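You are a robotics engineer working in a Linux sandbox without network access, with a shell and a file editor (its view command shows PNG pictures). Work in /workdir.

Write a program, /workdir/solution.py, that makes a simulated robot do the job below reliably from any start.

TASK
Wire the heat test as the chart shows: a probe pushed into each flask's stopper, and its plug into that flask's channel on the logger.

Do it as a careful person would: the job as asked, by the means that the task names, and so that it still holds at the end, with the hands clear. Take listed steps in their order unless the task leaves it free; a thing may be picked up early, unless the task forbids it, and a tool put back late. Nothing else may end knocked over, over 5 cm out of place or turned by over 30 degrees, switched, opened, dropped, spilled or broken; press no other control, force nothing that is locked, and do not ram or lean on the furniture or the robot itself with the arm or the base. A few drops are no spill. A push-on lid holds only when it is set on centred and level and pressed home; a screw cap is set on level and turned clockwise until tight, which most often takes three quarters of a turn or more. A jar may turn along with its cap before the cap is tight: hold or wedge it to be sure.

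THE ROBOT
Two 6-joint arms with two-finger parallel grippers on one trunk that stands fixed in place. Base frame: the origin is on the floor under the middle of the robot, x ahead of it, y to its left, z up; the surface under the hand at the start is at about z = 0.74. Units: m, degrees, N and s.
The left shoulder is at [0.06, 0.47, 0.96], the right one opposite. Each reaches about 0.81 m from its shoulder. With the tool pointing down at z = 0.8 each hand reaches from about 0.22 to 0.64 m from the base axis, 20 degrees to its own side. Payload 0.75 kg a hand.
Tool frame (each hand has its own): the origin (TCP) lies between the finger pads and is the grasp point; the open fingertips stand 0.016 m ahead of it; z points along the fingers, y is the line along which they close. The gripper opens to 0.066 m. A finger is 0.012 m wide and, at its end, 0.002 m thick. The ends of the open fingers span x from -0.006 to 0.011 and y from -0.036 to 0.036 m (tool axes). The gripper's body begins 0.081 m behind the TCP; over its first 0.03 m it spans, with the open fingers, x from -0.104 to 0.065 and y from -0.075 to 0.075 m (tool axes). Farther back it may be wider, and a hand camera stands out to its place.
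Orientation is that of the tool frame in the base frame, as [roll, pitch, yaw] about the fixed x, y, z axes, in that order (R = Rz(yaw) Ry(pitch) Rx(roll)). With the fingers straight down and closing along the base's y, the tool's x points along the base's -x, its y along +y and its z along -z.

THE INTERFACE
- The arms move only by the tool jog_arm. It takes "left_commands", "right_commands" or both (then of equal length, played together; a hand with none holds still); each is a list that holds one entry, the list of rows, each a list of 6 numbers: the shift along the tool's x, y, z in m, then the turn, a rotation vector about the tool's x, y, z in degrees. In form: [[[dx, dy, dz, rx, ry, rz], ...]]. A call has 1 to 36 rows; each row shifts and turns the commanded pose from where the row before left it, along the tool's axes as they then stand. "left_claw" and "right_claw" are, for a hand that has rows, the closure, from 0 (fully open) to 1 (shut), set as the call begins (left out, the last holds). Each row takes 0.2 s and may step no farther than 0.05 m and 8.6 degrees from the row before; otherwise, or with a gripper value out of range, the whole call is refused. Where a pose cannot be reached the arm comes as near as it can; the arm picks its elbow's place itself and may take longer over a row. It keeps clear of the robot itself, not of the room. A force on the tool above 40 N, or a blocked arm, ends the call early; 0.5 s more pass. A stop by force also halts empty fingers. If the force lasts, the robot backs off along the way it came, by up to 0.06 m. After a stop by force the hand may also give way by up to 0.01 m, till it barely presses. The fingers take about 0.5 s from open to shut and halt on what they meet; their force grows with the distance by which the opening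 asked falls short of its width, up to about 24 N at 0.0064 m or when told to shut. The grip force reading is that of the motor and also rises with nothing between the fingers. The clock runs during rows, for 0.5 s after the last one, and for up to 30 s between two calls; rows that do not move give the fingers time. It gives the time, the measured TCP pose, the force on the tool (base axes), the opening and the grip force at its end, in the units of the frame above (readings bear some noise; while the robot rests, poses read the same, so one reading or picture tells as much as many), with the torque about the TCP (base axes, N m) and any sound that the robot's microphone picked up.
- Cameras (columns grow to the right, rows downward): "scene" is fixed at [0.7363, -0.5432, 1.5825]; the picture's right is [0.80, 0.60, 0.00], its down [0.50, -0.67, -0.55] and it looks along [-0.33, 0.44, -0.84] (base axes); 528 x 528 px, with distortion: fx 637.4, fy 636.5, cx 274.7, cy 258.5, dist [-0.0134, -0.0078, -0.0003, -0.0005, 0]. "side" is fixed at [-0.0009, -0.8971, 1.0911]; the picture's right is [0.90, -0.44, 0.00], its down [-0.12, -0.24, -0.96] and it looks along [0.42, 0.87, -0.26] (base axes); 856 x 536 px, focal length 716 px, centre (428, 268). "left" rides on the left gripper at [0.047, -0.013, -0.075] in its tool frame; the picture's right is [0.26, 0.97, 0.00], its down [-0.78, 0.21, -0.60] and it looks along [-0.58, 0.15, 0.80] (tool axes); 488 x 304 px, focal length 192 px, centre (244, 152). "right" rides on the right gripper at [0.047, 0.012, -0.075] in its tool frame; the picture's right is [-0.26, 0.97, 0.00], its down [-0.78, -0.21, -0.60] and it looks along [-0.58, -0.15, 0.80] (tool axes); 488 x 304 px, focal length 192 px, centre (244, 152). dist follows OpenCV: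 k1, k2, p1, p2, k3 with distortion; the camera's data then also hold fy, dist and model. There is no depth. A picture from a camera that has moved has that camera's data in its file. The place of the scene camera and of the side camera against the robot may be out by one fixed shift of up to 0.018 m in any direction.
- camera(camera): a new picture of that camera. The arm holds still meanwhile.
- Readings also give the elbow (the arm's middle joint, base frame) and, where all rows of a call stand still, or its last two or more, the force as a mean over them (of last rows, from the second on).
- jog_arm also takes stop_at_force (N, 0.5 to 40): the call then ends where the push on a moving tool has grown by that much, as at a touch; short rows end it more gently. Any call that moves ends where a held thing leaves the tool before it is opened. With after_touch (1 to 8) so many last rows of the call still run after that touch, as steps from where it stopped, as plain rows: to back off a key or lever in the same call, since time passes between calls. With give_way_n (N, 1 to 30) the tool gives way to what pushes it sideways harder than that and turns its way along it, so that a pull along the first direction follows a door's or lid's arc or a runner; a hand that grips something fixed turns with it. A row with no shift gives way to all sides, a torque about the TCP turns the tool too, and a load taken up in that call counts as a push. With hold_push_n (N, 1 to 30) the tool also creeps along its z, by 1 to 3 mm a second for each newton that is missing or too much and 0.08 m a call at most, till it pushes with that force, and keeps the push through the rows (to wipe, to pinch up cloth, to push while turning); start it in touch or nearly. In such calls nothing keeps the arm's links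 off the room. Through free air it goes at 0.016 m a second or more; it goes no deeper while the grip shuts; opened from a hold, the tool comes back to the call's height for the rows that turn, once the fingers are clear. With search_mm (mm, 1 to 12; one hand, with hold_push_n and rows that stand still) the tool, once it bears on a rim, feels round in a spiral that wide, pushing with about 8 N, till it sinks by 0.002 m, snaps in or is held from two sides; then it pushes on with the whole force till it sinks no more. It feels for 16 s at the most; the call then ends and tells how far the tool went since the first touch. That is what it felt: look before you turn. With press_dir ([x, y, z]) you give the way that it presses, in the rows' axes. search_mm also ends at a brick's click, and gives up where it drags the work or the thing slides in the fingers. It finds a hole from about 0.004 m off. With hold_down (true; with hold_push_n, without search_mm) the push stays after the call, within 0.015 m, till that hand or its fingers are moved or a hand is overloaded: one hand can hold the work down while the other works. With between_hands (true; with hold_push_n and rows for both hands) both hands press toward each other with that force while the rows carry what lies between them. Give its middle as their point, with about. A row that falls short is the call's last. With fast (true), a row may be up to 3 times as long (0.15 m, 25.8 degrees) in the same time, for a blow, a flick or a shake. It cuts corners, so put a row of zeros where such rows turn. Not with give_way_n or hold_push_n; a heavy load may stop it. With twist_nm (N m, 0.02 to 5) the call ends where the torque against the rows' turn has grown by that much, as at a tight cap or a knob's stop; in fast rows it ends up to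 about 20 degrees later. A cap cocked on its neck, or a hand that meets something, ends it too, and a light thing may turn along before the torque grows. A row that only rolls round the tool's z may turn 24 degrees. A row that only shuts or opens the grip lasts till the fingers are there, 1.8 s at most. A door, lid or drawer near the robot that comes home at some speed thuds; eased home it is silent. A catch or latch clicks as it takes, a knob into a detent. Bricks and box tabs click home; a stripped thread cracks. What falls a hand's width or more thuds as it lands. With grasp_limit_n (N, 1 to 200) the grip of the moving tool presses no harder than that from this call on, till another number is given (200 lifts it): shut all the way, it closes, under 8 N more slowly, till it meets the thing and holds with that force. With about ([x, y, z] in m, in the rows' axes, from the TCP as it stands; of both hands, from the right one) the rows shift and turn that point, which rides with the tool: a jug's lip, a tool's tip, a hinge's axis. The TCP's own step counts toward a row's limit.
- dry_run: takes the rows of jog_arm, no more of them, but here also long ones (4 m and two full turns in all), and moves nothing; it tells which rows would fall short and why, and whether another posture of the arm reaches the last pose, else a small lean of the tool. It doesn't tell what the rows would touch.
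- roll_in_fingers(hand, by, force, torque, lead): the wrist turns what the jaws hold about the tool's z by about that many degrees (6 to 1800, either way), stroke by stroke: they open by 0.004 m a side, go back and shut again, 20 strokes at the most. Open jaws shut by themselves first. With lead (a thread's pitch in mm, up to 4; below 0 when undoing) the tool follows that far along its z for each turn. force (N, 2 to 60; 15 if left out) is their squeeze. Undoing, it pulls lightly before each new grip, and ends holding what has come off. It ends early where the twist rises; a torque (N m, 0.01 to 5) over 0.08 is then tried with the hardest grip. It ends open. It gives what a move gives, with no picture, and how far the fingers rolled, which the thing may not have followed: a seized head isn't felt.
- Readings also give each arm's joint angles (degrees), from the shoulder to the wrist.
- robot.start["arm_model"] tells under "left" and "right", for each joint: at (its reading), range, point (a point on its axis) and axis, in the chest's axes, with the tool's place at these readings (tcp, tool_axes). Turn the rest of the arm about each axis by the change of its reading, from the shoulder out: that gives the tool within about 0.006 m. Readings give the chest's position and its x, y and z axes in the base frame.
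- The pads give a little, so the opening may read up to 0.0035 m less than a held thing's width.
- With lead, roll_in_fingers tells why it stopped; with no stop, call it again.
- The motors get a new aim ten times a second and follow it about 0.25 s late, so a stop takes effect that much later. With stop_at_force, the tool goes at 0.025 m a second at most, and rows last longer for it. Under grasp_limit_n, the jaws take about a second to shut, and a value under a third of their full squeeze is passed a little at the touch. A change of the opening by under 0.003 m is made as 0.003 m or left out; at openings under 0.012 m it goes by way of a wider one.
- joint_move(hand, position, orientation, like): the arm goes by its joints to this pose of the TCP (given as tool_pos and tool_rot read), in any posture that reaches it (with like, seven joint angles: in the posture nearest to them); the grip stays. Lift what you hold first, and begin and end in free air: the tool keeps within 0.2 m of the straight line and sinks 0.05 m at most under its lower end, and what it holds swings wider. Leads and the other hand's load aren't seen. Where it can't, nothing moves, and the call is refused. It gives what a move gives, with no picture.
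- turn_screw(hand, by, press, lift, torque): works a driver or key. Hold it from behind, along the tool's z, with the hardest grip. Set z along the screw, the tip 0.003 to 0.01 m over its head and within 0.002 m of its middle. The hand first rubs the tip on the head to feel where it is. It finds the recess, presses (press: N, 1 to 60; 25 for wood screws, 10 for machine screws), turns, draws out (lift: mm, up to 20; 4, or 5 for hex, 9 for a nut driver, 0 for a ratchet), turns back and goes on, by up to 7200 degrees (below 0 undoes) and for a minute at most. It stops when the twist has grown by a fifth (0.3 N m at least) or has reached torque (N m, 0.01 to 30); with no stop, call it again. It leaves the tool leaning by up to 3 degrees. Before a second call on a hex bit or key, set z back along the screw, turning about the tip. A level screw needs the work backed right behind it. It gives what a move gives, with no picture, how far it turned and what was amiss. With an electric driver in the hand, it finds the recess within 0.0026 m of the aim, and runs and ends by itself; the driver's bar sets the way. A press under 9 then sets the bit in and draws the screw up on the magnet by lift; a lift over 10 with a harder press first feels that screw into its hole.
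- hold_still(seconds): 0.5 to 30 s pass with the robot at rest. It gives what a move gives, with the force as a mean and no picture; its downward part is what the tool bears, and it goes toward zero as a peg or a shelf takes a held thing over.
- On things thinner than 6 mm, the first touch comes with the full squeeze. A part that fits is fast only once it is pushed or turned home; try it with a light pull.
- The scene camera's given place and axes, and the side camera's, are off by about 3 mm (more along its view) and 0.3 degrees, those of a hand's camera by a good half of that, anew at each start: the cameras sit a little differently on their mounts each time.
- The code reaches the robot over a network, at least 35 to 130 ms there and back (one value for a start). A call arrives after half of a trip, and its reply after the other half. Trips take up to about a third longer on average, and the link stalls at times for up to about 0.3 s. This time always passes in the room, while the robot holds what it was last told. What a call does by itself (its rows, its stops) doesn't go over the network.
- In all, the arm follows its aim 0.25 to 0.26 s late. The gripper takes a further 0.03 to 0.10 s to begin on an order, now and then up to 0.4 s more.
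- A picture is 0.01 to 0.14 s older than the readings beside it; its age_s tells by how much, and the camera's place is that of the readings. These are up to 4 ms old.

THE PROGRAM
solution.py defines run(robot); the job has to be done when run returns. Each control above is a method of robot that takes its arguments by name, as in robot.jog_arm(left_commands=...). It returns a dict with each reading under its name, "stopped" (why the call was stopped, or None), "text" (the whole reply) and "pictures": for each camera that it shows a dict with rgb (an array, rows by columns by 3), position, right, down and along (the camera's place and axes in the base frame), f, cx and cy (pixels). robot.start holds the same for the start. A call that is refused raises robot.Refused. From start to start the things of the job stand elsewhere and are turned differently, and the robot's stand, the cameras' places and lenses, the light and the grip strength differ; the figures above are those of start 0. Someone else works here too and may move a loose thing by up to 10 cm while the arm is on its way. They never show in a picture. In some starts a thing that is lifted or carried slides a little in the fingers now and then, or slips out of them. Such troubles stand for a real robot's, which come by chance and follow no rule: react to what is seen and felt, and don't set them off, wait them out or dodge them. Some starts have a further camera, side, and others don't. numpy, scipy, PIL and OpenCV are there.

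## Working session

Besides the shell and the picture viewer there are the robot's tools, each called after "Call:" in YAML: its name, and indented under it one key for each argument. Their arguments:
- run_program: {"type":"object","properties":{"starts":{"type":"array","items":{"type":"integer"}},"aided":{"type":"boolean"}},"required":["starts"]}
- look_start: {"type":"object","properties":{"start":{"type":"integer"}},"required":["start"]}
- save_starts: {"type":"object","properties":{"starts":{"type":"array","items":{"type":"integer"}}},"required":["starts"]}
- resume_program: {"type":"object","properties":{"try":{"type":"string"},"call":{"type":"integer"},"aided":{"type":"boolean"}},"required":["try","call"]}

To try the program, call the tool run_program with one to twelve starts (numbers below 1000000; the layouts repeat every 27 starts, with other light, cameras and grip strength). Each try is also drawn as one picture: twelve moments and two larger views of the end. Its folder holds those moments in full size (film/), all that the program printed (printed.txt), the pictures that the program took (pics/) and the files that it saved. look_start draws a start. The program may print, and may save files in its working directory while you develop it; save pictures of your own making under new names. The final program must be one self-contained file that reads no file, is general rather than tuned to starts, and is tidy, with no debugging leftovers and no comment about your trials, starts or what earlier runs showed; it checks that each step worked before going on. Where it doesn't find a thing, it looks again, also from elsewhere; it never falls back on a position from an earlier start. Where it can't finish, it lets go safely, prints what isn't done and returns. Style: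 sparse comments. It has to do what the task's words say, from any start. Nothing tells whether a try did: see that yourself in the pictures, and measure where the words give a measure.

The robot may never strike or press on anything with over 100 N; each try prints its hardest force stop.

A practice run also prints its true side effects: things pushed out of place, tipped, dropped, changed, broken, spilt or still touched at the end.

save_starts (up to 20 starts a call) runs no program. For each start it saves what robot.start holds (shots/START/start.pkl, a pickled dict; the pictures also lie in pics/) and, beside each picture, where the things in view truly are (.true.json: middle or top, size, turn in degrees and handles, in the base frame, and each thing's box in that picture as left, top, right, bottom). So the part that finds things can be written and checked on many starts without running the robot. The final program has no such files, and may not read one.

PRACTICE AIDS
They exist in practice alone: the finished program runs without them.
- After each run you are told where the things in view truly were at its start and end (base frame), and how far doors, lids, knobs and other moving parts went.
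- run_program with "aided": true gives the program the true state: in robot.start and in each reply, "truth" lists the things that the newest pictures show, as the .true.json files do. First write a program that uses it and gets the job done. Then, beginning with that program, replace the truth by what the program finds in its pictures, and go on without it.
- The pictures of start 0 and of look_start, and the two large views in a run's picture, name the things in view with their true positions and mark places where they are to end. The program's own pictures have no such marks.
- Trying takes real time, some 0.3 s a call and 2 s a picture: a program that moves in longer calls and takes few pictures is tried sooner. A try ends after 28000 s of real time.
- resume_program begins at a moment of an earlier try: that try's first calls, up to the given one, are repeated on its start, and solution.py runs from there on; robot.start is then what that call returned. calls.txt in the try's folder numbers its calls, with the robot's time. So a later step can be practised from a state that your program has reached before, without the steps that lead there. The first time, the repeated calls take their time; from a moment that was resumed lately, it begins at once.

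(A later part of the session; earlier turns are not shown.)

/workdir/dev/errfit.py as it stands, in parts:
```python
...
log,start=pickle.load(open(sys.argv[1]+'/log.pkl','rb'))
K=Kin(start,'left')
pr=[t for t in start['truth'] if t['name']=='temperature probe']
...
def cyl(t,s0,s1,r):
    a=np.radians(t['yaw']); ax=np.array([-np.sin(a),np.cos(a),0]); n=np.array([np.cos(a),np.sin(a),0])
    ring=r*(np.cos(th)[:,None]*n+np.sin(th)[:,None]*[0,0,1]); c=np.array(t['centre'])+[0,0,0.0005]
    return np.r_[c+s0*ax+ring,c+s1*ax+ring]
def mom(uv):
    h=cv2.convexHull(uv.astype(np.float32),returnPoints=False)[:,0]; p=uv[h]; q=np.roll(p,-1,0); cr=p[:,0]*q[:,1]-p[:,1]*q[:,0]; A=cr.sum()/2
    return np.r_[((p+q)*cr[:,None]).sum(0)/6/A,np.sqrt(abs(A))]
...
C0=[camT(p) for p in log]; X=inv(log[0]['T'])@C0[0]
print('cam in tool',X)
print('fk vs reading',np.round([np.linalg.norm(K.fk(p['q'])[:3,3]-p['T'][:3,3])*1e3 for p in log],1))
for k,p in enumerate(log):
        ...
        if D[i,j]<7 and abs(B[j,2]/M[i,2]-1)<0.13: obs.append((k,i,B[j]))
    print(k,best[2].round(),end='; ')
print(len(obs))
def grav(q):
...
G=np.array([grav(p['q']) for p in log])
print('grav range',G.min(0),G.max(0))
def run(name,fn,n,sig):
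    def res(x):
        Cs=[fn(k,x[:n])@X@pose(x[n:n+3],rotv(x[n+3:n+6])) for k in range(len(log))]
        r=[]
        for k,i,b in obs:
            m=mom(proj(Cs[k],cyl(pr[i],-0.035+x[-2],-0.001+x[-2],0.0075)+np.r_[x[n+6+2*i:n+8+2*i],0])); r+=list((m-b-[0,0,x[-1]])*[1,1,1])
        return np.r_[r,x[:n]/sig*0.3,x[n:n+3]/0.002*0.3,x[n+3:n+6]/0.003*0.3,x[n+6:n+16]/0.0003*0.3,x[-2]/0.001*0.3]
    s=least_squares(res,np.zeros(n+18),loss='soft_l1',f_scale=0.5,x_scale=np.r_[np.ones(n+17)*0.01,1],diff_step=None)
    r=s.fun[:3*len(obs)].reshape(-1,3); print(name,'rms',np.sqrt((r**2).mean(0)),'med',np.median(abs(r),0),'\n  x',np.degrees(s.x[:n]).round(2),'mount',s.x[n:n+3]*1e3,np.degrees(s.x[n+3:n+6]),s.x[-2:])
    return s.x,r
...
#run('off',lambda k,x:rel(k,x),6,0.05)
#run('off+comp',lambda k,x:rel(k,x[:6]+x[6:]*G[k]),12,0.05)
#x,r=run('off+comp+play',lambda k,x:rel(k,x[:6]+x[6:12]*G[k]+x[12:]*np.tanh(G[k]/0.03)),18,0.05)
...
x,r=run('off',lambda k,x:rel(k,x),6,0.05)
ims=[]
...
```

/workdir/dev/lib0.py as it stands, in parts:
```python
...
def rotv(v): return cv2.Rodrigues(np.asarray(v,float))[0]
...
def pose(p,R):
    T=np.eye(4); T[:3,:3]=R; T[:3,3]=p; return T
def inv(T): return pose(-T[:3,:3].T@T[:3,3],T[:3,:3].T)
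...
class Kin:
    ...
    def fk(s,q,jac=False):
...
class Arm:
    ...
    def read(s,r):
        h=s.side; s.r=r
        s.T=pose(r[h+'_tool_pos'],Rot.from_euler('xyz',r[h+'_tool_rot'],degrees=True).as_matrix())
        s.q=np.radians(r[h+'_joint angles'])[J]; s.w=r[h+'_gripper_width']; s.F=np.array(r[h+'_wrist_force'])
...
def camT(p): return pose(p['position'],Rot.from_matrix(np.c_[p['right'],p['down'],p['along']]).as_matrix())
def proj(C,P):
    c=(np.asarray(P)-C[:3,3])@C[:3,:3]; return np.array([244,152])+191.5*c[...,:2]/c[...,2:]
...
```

View /workdir/v/a.png

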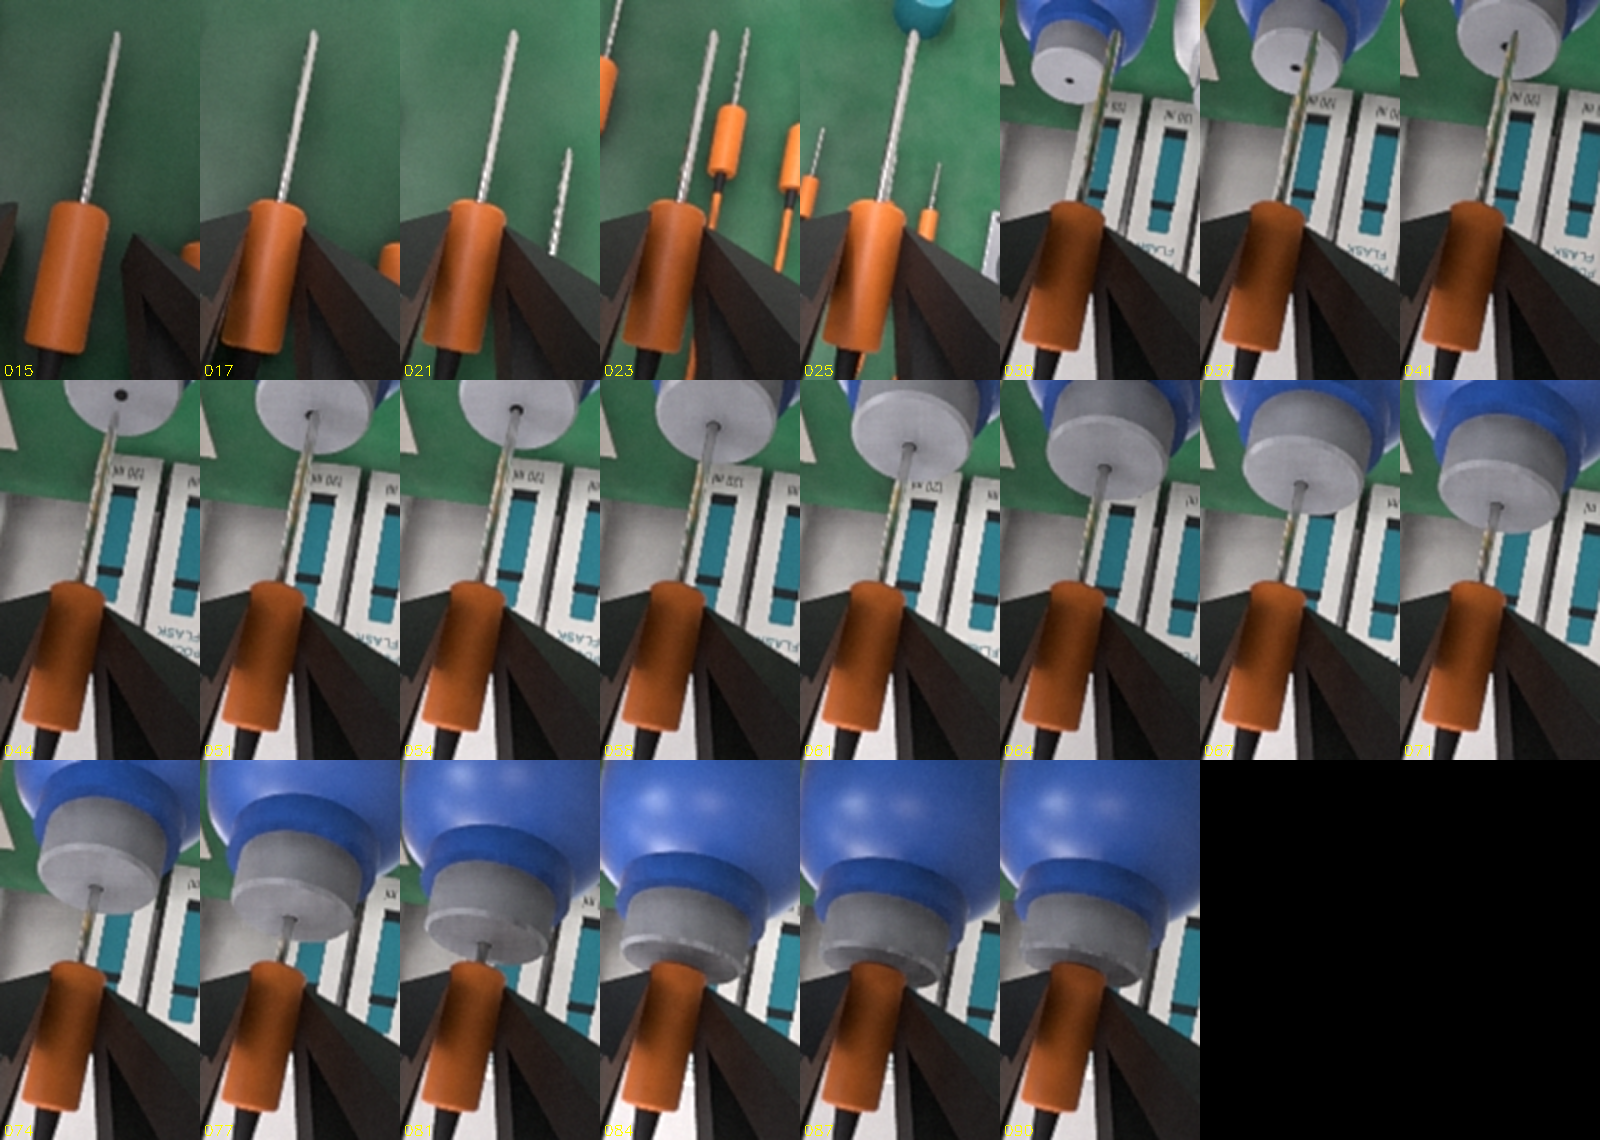

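```bash
cd /workdir; cat > dev/mount.py <<'E'
import sys; sys.path.insert(0,'/workdir/dev')
from lib0 import *
for h in ['left','right']:
    Xs=[];ims=[]
    for i in range(27):
        s=pickle.load(open(f'shots/{i}/start.pkl','rb')); m=s['arm_model'][h]
        T=pose(np.array(m['tcp'])+s['chest position'],Rot.from_matrix(np.array(m['tool_axes']).T).as_matrix())
        T2=pose(s[h+'_tool_pos'],T[:3,:3])
        Xs.append(inv(T2)@camT(s['pictures'][h])); ims.append(s['pictures'][h]['rgb'])
    Xs=np.array(Xs); Rm=Rot.from_matrix(Xs[:,:3,:3]).mean()
    print(h,Xs[:,:3,3].mean(0),Xs[:,:3,3].std(0),'\n',Rm.as_matrix(),np.degrees((Rm.inv()*Rot.from_matrix(Xs[:,:3,:3])).as_rotvec()).std(0))
    if h=='left': rows=[np.hstack([cv2.resize(im[85:145,150:330],None,fx=2,fy=2,interpolation=cv2.INTER_NEAREST) for im in ims[4*r:4*r+4]]) for r in range(3)]; print(Xs[:12,:3,3]*1e3)
im=np.vstack(rows); im[:,64::360]=255; im[:,312::360]=255; im[20::120]=255
cv2.imwrite('v/a.png',im[...,::-1])
E
python3 dev/mount.py
cat > dev/errfit2.py <<'E'
exec(open('/workdir/dev/errfit.py').read().split('def run(')[0].replace("print(k,best[2].round(),end='; ')","").replace("print('cam in tool',X)","").replace("print('fk vs","0 and print('fk vs"))
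log2,_=pickle.load(open('runs/008_start21/log.pkl','rb')); log2=[p for p in log2 if p['cam']=='left']
n0=len(log); log=log+log2[5:9]; G=np.array([grav(p['q']) for p in log])
hs=[[244.3872,39.9744],[257.4443,33.5463],[261.6959,22.5918],[270.1406,7.1969]]
obs=[o for o in obs if o[0] not in (13,14,7,17)]
def run(name,fn,sig):
    sig=np.array(sig); n=len(sig)
    def res(x):
        Cs=[fn(k,x[:n])@X@pose(x[n:n+3],rotv(x[n+3:n+6])) for k in range(len(log))]
        r=[]
        for k,i,b in obs:
            m=mom(proj(Cs[k],cyl(pr[i],-0.037+x[-2],-0.001+x[-2],0.0075)+np.r_[x[n+6+2*i:n+8+2*i],0])); r+=list((m-b-[0,0,x[-1]])*[1,1,0.3])
        h=np.array([proj(Cs[n0+j],[0.495,0.168,0.932])-hs[j] for j in range(4)]).ravel()
        return np.r_[r,h*2,x[:n]/sig*0.3,x[n:n+3]/0.002*0.3,x[n+3:n+6]/0.003*0.3,x[n+6:n+16]/0.0003*0.3,x[-2]/0.001*0.3]
    s=least_squares(res,np.zeros(n+18),x_scale=np.r_[np.ones(n+17)*0.01,1]); s=least_squares(res,s.x,loss='soft_l1',f_scale=0.5,x_scale=np.r_[np.ones(n+17)*0.01,1])
    r=s.fun[:3*len(obs)].reshape(-1,3); print(name,'cost %.1f'%s.cost,'rms',np.sqrt((r**2).mean(0)),'holes',(s.fun[3*len(obs):][:8]/2).round(1),'\n  x',np.degrees(s.x[:n]).round(2),'mount',s.x[n:n+3]*1e3,np.degrees(s.x[n+3:n+6]),s.x[-2:])
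def rel(k,dq): return K.fk(log[k]['q']+dq)@inv(K.fk(log[k]['q']))@log[k]['T']
print('mm -> x*17.45')
run('off',lambda k,x:rel(k,x),[.05]*6)
run('off+base',lambda k,x:pose(x[6:9],np.eye(3))@rel(k,x[:6]),[.05]*6+[.01]*3)
run('off+comp',lambda k,x:rel(k,x[:6]+x[6:]*G[k]),[.05]*6+[.02]*6)
run('off+comp+base',lambda k,x:pose(x[12:15],np.eye(3))@rel(k,x[:6]+x[6:12]*G[k]),[.05]*6+[.02]*6+[.01]*3)
E
python3 dev/errfit2.py runs/005_start21
```

```text
left [ 0.0471 -0.0125 -0.0755] [0.0002 0.0002 0.0002] 
 [[ 0.2561 -0.7757 -0.5768]
 [ 0.9667  0.2056  0.1527]
 [ 0.0001 -0.5966  0.8025]] [0.0579 0.0412 0.0495]
[[ 46.8688 -12.6453 -75.7371]
 [ 46.8398 -12.6986 -75.4451]
 [ 46.9511 -12.0209 -75.4262]
 [ 47.3748 -12.4516 -75.4436]
 [ 47.3083 -12.4807 -75.7269]
 [ 47.3683 -12.3524 -75.5706]
 [ 46.9949 -12.6219 -75.2868]
 [ 47.2138 -12.244  -75.2214]
 [ 47.3939 -12.6531 -75.8776]
 [ 47.011  -12.7371 -75.4341]
 [ 47.2123 -12.3933 -75.5216]
 [ 47.3637 -12.3069 -75.538 ]]
right [ 0.0469  0.0124 -0.0759] [0.0009 0.0008 0.0002] 
 [[-0.2559 -0.7758 -0.5767]
 [ 0.9667 -0.2052 -0.1528]
 [ 0.0002 -0.5966  0.8025]] [0.0622 0.0413 0.0466]
156
grav range [ 0.      2.4489  1.6333 -0.2889 -0.3783 -0.0601] [0.     6.6611 3.0376 0.209  0.1175 0.0587]
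mm -> x*17.45
off cost 28.9 rms [0.2934 0.3565 0.1096] holes [ 0.   0.   0.   0.2  1.8 -0.  -0.1 -0.4] 
  x [-0.35  0.76 -0.74  0.94 -0.85  0.88] mount [-0.6551  0.6122 -2.8056] [-0.4395  0.0626  0.0396] [-0.0001 -1.2904]
off+base cost 11.1 rms [0.2517 0.2432 0.1177] holes [ 0.1 -0.2 -0.1 -0.1  1.6  0.  -0.4  0.2] 
  x [-0.44 -0.14 -0.66  0.91 -0.67  1.   -0.41  0.   -0.17] mount [-1.2806 -0.139   0.5582] [-0.2884  0.1513  0.0961] [ 0.     -1.1054]
off+comp cost 22.7 rms [0.2779 0.2917 0.1201] holes [-0.1  0.4 -0.1  0.4  1.8  0.1 -0.  -0.4] 
  x [-0.19 -0.68 -0.48  0.91 -1.11  0.89  0.    0.07  0.21  1.17  0.27  0.5 ] mount [-0.824  -0.9396  2.0275] [-0.3941  0.0421  0.0391] [ 0.0003 -1.0552]
off+comp+base cost 10.0 rms [0.2466 0.2066 0.1167] holes [ 0.2  0.  -0.1  0.   1.6 -0.  -0.5 -0. ] 
  x [-0.32  0.62 -1.02  0.92 -0.68  1.05  0.   -0.08  0.02 -0.18 -0.24  0.21 -0.44  0.13 -0.09] mount [-1.0329 -0.5319  0.1358] [-0.3645  0.1045  0.0694] [ 0.0011 -1.1697]
```

View /workdir/v/a.png

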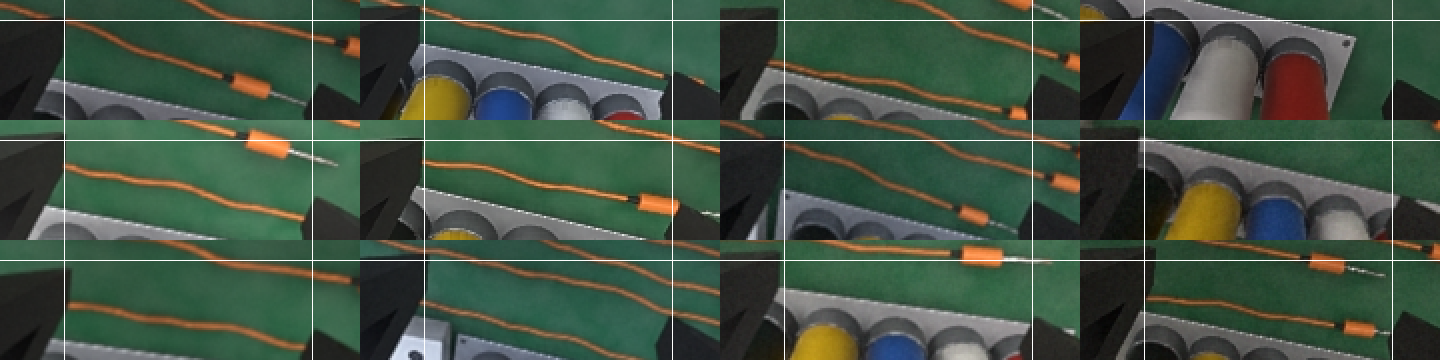

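```bash
cd /workdir; ls; ls dev runs; cat dev/lib0.py; cat solution.py
```

```text
dev
pics
runs
sheet.py
shots
solution.py
start0
truth.py
v
dev:
__pycache__
camfit.py
crop.py
errfit.py
errfit2.py
lib0.py
mont.py
mount.py
ortho.py

runs:
003_start0
004_start0
005_start21
006_start21
007_start21
008_start21
import numpy as np, cv2, pickle
from scipy.spatial.transform import Rotation as Rot
np.set_printoptions(precision=4,suppress=True,linewidth=200)
J=[0,1,3,4,5,6]
def unit(v): v=np.asarray(v,float); return v/np.linalg.norm(v)
def rotv(v): return cv2.Rodrigues(np.asarray(v,float))[0]
def logr(R): return Rot.from_matrix(R).as_rotvec()
def pose(p,R):
    T=np.eye(4); T[:3,:3]=R; T[:3,3]=p; return T
def inv(T): return pose(-T[:3,:3].T@T[:3,3],T[:3,:3].T)
def hold_R(a,y,beta):
    a=unit(a); y=unit(y-a*np.dot(a,y)); n=np.cross(y,a); b=np.radians(beta)
    return np.c_[np.sin(b)*a+np.cos(b)*n,y,np.cos(b)*a-np.sin(b)*n]
class Kin:
    def __init__(s,start,side):
        m=start['arm_model'][side]; c=np.array([0,0,0.96])
        s.q0=np.radians(m['at'])[J]; s.lim=np.radians(m['range'])[J]
        s.pt=np.array(m['point'])[J]+c; s.ax=np.array([unit(a) for a in np.array(m['axis'])[J]])
        s.T0=pose(np.array(m['tcp'])+c,Rot.from_matrix(np.array(m['tool_axes']).T).as_matrix())
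    def fk(s,q,jac=False):
        T=np.eye(4); A=[];P=[]
        for i in range(6):
            A.append(T[:3,:3]@s.ax[i]); P.append(T[:3,:3]@s.pt[i]+T[:3,3])
            R=rotv(s.ax[i]*(q[i]-s.q0[i])); T=T@pose(s.pt[i]-R@s.pt[i],R)
        T=T@s.T0
        if not jac: return T
        A=np.array(A);P=np.array(P)
        return T,np.r_[np.cross(A,T[:3,3]-P).T,A.T]
    def ik(s,T,q):
        q=np.array(q,float)
        for _ in range(100):
            F,Jm=s.fk(q,True); e=np.r_[T[:3,3]-F[:3,3],0.2*logr(T[:3,:3]@F[:3,:3].T)]; Jm[3:]*=0.2
            if np.linalg.norm(e)<1e-5: break
            d=np.linalg.solve(Jm.T@Jm+1e-5*np.eye(6),Jm.T@e); d*=min(1,0.25/np.abs(d).max())
            q=np.clip(q+d,s.lim[:,0],s.lim[:,1])
        return q,np.linalg.norm(e)
class Arm:
    def __init__(s,robot,side):
        s.robot=robot; s.side=side; s.k=Kin(robot.start,side); s.read(robot.start); s.cmd=s.T.copy(); s.log=[]
    def read(s,r):
        h=s.side; s.r=r
        s.T=pose(r[h+'_tool_pos'],Rot.from_euler('xyz',r[h+'_tool_rot'],degrees=True).as_matrix())
        s.q=np.radians(r[h+'_joint angles'])[J]; s.w=r[h+'_gripper_width']; s.F=np.array(r[h+'_wrist_force'])
    def play(s,Ts,**kw):
        for i in range(0,len(Ts),36):
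            rows=[]
            for T in Ts[i:i+36]:
                D=inv(s.cmd)@T; rows.append([float(v) for v in np.r_[D[:3,3],np.degrees(logr(D[:3,:3]))]]); s.cmd=T
            kw2={(s.side+'_claw' if k=='claw' else k):v for k,v in kw.items()}
            r=s.robot.jog_arm(**{s.side+'_commands':[rows]},**kw2); s.read(r)
            if r['stopped']:
                print('STOP',r['stopped']); s.cmd=s.T.copy(); break
        return r
    def line(s,T,step=0.03,ang=6,**kw):
        d=T[:3,3]-s.cmd[:3,3]; w=logr(T[:3,:3]@s.cmd[:3,:3].T)
        n=int(max(1,np.ceil(np.linalg.norm(d)/step),np.ceil(np.degrees(np.linalg.norm(w))/ang)))
        return s.play([pose(s.cmd[:3,3]+d*t,rotv(w*t)@s.cmd[:3,:3]) for t in np.arange(1,n+1)/n],**kw)
    def joint(s,T,like=None,**kw):
        q0,_=s.k.ik(s.cmd,s.q); q1,e=s.k.ik(T,q0 if like is None else np.radians(like))
        print('joint',np.degrees(q0).round(),np.degrees(q1).round(),e)
        n=1
        while True:
            Ts=[s.k.fk(q0+(q1-q0)*t) for t in np.arange(n+1)/n]
            if all(np.linalg.norm(a[:3,3]-b[:3,3])<0.04 and np.linalg.norm(logr(a[:3,:3].T@b[:3,:3]))<0.13 for a,b in zip(Ts,Ts[1:])) and np.abs(q1-q0).max()/n<0.16: break
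            n+=1
        return s.play(Ts[1:],**kw)
    def settle(s,T,n=3,g=0.8):
        for _ in range(n):
            d=T[:3,3]-s.T[:3,3]; w=logr(T[:3,:3]@s.T[:3,:3].T)
            if np.linalg.norm(d)<0.0007: break
            s.line(pose(s.cmd[:3,3]+g*d,rotv(g*w)@s.cmd[:3,:3]))
    def go(s,T,**kw): s.line(T,**kw); s.settle(T)
    def claw(s,w,**kw): return s.play([s.cmd]*3,claw=float(np.clip(1-w/0.066,0,1)),**kw)
    def pic(s,cam=None):
        cam=cam or s.side; r=s.robot.camera(camera=cam); p=r['pictures'][cam]; p['truth']=r.get('truth'); p['q']=s.q.copy(); p['T']=s.T.copy(); p['cmd']=s.cmd.copy(); p['cam']=cam; p['w']=s.w
        s.log.append(p); return p
    def show(s,tag=''):
        qc,_=s.k.ik(s.cmd,s.q)
        print(tag,s.side,'p',s.T[:3,3],'cmd-p',((s.cmd[:3,3]-s.T[:3,3])*1e3).round(1),'q',np.degrees(s.q).round(1),'dq',np.degrees(qc-s.q).round(2),'F',s.F,'w',s.w)
def camT(p): return pose(p['position'],Rot.from_matrix(np.c_[p['right'],p['down'],p['along']]).as_matrix())
def proj(C,P):
    c=(np.asarray(P)-C[:3,3])@C[:3,:3]; return np.array([244,152])+191.5*c[...,:2]/c[...,2:]
class TArm(Arm):
    off=np.zeros(6); mount=np.eye(4)
    def true(s): return s.k.fk(s.q+s.off)@inv(s.k.fk(s.q))@s.T
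    def toread(s,T,like=None):
        q,e=s.k.ik(T,s.q+s.off if like is None else np.radians(like)); assert e<1e-3,('unreachable',T,np.degrees(q)); return s.k.fk(q-s.off)
    def tjoint(s,T,like=None,**kw): s.joint(s.toread(T,like),like,**kw)
    def tline(s,T,**kw): s.line(s.toread(T),**kw)
    def tgo(s,T,n=4,**kw): Tr=s.toread(T); s.line(pose(Tr[:3,3]+s.cmd[:3,3]-s.T[:3,3],Tr[:3,:3]@s.T[:3,:3].T@s.cmd[:3,:3]),**kw); s.settle(Tr,n)
    def tpic(s):
        p=s.pic(); p['Ttrue']=s.true(); p['C']=s.true()@inv(s.T)@camT(p)@s.mount; return p
def at(G,P,R): return pose(np.asarray(P)-R@np.asarray(G),R)
import sys; sys.path.insert(0,'/workdir/dev')
from lib0 import *
from scipy import ndimage as ndi
def ray(C,uv): return C[:3,:3]@np.array([(uv[0]-244)/191.5,(uv[1]-152)/191.5,1])
def hole(p,P):
    uv=proj(p['C'],P); g=ndi.gaussian_filter(p['rgb'].astype(float).mean(2),1.0)
    ring=np.min([np.roll(g,(int(round(4.5*np.sin(a))),int(round(7*np.cos(a)))),(0,1)) for a in np.arange(12)*np.pi/6],0)
    s=ring-g; Y,X=np.mgrid[:304,:488]; s[np.hypot(X-uv[0],Y-uv[1])>22]=0; s[:4]=0
    v,u=np.unravel_index(s.argmax(),s.shape); w=np.clip(ring[v,u]-g-0.3*s.max(),0,None)*(np.hypot(X-u,(Y-v)*1.4)<5)
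    uv=np.array([(w*X).sum(),(w*Y).sum()])/w.sum(); d=ray(p['C'],uv); return p['C'][:3,3]+d*(0.932-p['C'][2,3])/d[2],uv
def run(robot):
    sys.stdout=open('out.txt','w',buffering=1)
    L=TArm(robot,'left'); L.off=np.radians([2.12,0.72,-0.93,0.92,-0.78,1.55]); L.mount=pose([-0.00096,0.0004,-0.0001],rotv(np.radians([-0.24,0.05,0.03])))
    P=sorted([t for t in robot.start['truth'] if t['name']=='temperature probe'],key=lambda t:t['centre'][0])
    t=P[2]; beta=49; F=np.array([0.0007,0,0.0108])
    a=np.radians(t['yaw']-2); ax=np.array([-np.sin(a),np.cos(a),0]); n=np.array([np.cos(a),np.sin(a),0])
    g=np.array(t['centre'])+ax*(-0.012-0.011)+[0,0,0.0005]; R=hold_R(ax,n,beta)
    L.tjoint(at(F,g+[0,0,0.22],R),claw=0.55)
    L.tline(at(F,g+[0,0,0.04],R)); L.tgo(at(F,g+[0,0,0.02],R))
    L.tgo(at(F,g,R),step=0.005); L.show('down'); L.tpic()
    L.claw(0.0); L.show('closed'); L.tpic(); L.pic('side'); T0=L.true()
    L.tline(at(F,g+[0,0,0.05],R),step=0.01); L.tpic()
    L.tline(at(F,g+[0,-0.1,0.1],R)); L.tpic()
    L.tline(at(F,g+[0,-0.1,0.26],R)); L.tpic()
    tip=(inv(T0)@np.r_[g+ax*0.061,1])[:3]; tip[1]=0; at_=T0[:3,:3].T@ax; print('tip',tip,at_,np.degrees(np.arctan2(at_[0],at_[2])))
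    R=hold_R([0,0,-1],[0,1,0],beta); R=rotv([0,0,-0.3])@R
    H=np.array([0.495,0.168-0.016,0.932]); fw=unit(R[:,2]*[1,1,0]); Hs=[]
    for k,d in enumerate((-0.06*fw+[0,0,0.02],-0.035*fw+[0,0,0.012],-0.015*fw+[0,0,0.008],[0,0,0.005])):
        T=at(tip,H+d,R)
        L.tjoint(T) if k==0 else None
        L.tgo(T); L.show('flask'); p=L.tpic(); H,uv=hole(p,H); print('hole',H,uv,'tip px',proj(p['C'],(L.true()@np.r_[tip,1])[:3]))
    L.tgo(at(tip,H+[0,0,0.003],R)); L.tpic()
    for k in range(24):
        L.line(pose(L.cmd[:3,3]-[0,0,0.003],L.cmd[:3,:3])); L.show('push'); print('   tip',((L.true()@np.r_[tip,1])[:3]-H)*1e3,[l for l in L.r['text'].split('\n') if 'sound' in l or 'click' in l])
        if k%2: L.tpic()
        if L.r['stopped'] or L.F[2]>25: break
    L.pic('side'); L.pic('scene')
    pickle.dump((L.log,robot.start),open('log.pkl','wb'))
```

```bash
cd /workdir; cat dev/mont.py dev/crop.py dev/ortho.py; ls shots/0 shots/0/pics; cat shots/0/pics/000_scene.true.json | head -c 5000
```

```text
import sys,glob,cv2,numpy as np
# mont.py rundir cols scale pattern [first last]
d=sys.argv[1]; cols=int(sys.argv[2]); sc=float(sys.argv[3]); pat=sys.argv[4]
fs=[f for f in sorted(glob.glob(f'{d}/pics/*.png')) if any(p in f.split('/')[-1] for p in pat.split(',')) and not f.split('/')[-1].startswith('000')]
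if len(sys.argv)>5: fs=fs[int(sys.argv[5]):int(sys.argv[6])]
ims=[]
for f in fs:
    im=cv2.imread(f); im=cv2.resize(im,None,fx=sc,fy=sc,interpolation=cv2.INTER_CUBIC if sc>1 else cv2.INTER_AREA)
    cv2.putText(im,f.split('/')[-1][:-4],(3,im.shape[0]-5),0,0.5,(0,255,255),1); ims.append(im)
H=max(i.shape[0] for i in ims);W=max(i.shape[1] for i in ims)
ims=[cv2.copyMakeBorder(i,0,H-i.shape[0],0,W-i.shape[1],0) for i in ims]
while len(ims)%cols: ims.append(ims[0]*0)
cv2.imwrite('/workdir/v/a.png',np.vstack([np.hstack(ims[i:i+cols]) for i in range(0,len(ims),cols)]))
print(len(fs))
import sys,glob,cv2,numpy as np
# crop.py rundir cam x0 x1 y0 y1 scale cols [first last [step]]
d,cam=sys.argv[1:3]; x0,x1,y0,y1=map(int,sys.argv[3:7]); sc=float(sys.argv[7]); cols=int(sys.argv[8])
fs=sorted(glob.glob(f'{d}/pics/*_{cam}.png'),key=lambda f:int(f.split('/')[-1].split('_')[0]))[1:]
if len(sys.argv)>9: fs=fs[slice(*map(int,sys.argv[9:]))]
ims=[]
for f in fs:
    im=cv2.resize(cv2.imread(f)[y0:y1,x0:x1],None,fx=sc,fy=sc,interpolation=cv2.INTER_CUBIC)
    cv2.putText(im,f.split('/')[-1].split('_')[0],(3,im.shape[0]-5),0,0.5,(0,255,255),1); ims.append(im)
while len(ims)%cols: ims.append(ims[0]*0)
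cv2.imwrite('/workdir/v/a.png',np.vstack([np.hstack(ims[i:i+cols]) for i in range(0,len(ims),cols)]))
import pickle,numpy as np,cv2,sys
def ortho(p,z,x0,x1,y0,y1,res):
    X,Y=np.meshgrid(np.arange(x1,x0,-res),np.arange(y1,y0,-res),indexing='ij')
    P=np.stack([X,Y,np.full_like(X,z)],-1)-p['position']; c=P@np.c_[p['right'],p['down'],p['along']]
    x=c[...,0]/c[...,2]; y=c[...,1]/c[...,2]; d=p.get('dist',np.zeros(5)); r2=x*x+y*y; k=1+d[0]*r2+d[1]*r2*r2
    u=p['cx']+p['f']*x*k; v=p['cy']+p.get('fy',p['f'])*y*k
    return cv2.remap(p['rgb'],u.astype('f4'),v.astype('f4'),cv2.INTER_CUBIC)
if __name__=='__main__':
    ims=[]
    for i,z in [(10,0.833),(24,0.833),(2,0.833),(13,0.833),(10,0.74),(2,0.74)]:
        p=pickle.load(open(f'shots/{i}/start.pkl','rb'))['pictures']['scene']
        im=ortho(p,z,-0.0,0.85,-0.65,0.65,0.0016); im=(255*(im/255.)**0.7).astype('uint8')
        for x in np.arange(0.1,0.85,0.1): r=int((0.85-x)/0.0016); im[r,::4]=255; cv2.putText(im,'%.1f'%x,(0,r),0,0.4,(255,255,0))
        for y in np.arange(-0.6,0.65,0.2): c=int((0.65-y)/0.0016); im[::4,c]=255; cv2.putText(im,'%.1f'%y,(c,10),0,0.4,(255,255,0))
        cv2.putText(im,f'{i} z={z}',(30,40),0,0.6,(255,255,0)); ims.append(im)
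    cv2.imwrite('v/a.png',np.vstack([np.hstack(ims[i:i+2]) for i in (0,2,4)])[...,::-1])
shots/0:
pics
start.pkl

shots/0/pics:
000_left.json
000_left.png
000_left.true.json
000_right.json
000_right.png
000_right.true.json
000_scene.json
000_scene.png
000_scene.true.json
000_side.json
000_side.png
000_side.true.json
{"time_s": 0.0, "things": [{"name": "probe lead", "centre": [0.274, -0.087, 0.743], "corners": [[0.28, -0.384, 0.747], [0.262, 0.21, 0.747], [0.262, 0.21, 0.747], [0.28, -0.384, 0.747]], "top_z": 0.747, "box": [92, 105, 315, 340]}, {"name": "temperature probe", "centre": [0.261, 0.257, 0.747], "size": [0.015, 0.015, 0.098], "yaw": 2.0, "tilt": 90, "foot_top_z": [0.737, 0.757], "box": [314, 76, 342, 105]}, {"name": "logger plug", "centre": [0.28, -0.41, 0.747], "size": [0.015, 0.015, 0.056], "yaw": -178.0, "tilt": 90, "foot_top_z": [0.737, 0.757], "box": [64, 338, 94, 368]}, {"name": "probe lead", "centre": [0.319, -0.058, 0.743], "corners": [[0.317, -0.343, 0.747], [0.317, 0.227, 0.747], [0.317, 0.227, 0.747], [0.317, -0.343, 0.747]], "top_z": 0.747, "box": [130, 111, 345, 333]}, {"name": "temperature probe", "centre": [0.317, 0.274, 0.747], "size": [0.015, 0.015, 0.098], "yaw": 0.0, "tilt": 90, "foot_top_z": [0.737, 0.757], "box": [343, 83, 372, 113]}, {"name": "logger plug", "centre": [0.317, -0.369, 0.747], "size": [0.015, 0.015, 0.056], "yaw": 180.0, "tilt": 90, "foot_top_z": [0.737, 0.757], "box": [103, 332, 132, 362]}, {"name": "probe lead", "centre": [0.358, -0.058, 0.743], "corners": [[0.357, -0.355, 0.747], [0.357, 0.239, 0.747], [0.357, 0.239, 0.747], [0.357, -0.355, 0.747]], "top_z": 0.747, "box": [144, 117, 367, 354]}, {"name": "temperature probe", "centre": [0.357, 0.286, 0.747], "size": [0.015, 0.015, 0.098], "yaw": 0.0, "tilt": 90, "foot_top_z":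 [0.737, 0.757], "box": [365, 88, 394, 119]}, {"name": "logger plug", "centre": [0.357, -0.381, 0.747], "size": [0.015, 0.015, 0.056], "yaw": 180.0, "tilt": 90, "foot_top_z": [0.737, 0.757], "box": [116, 352, 146, 384]}, {"name": "probe lead", "centre": [0.399, -0.058, 0.743], "corners": [[0.397, -0.343, 0.747], [0.397, 0.227, 0.747], [0.397, 0.227, 0.747], [0.397, -0.343, 0.747]], "top_z": 0.747, "box": [171, 130, 382, 363]}, {"name": "temperature probe", "centre": [0.397, 0.274, 0.747], "size": [0.015, 0.015, 0.098], "yaw": 0.0, "tilt": 90, "foot_top_z": [0.737, 0.757], "box": [380, 100, 409, 132]}, {"name": "logger plug", "centre": [0.397, -0.369, 0.747], "size": [0.015, 0.015, 0.056], "yaw": 180.0, "tilt": 90, "foot_top_z": [0.737, 0.757], "box": [143, 362, 172, 394]}, {"name": "probe lead", "centre": [0.431, -0.156, 0.743], "corners": [[0.456, 0.14, 0.747], [0.456, 0.14, 0.747], [0.399, -0.451, 0.747], [0.399, -0.451, 0.747]], "top_z": 0.747, "box": [118, 175, 384, 424]}, {"name": "temperature probe", "centre": [0.46, 0.187, 0.747], "size": [0.015, 0.015, 0.098], "yaw": -6.0, "tilt": 90, "foot_top_z": [0.737, 0.757], "box": [382, 144, 417, 177]}, {"name": "logger plug", "centre": [0.396, -0.477, 0.747], "size": [0.015, 0.015, 0.056], "yaw": 174.0, "tilt": 90, "foot_top_z": [0.737, 0.757], "box": [85, 422, 119, 454]}, {"name": "test flask", "centre": [0.545, 0.052, 0.839], "size": [0.058, 0.058, 0.186], "yaw": -90.0, "tilt": 0, "foot_top_z": [0.746, 0.932], "box": [398, 146, 441, 237]}]}
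```

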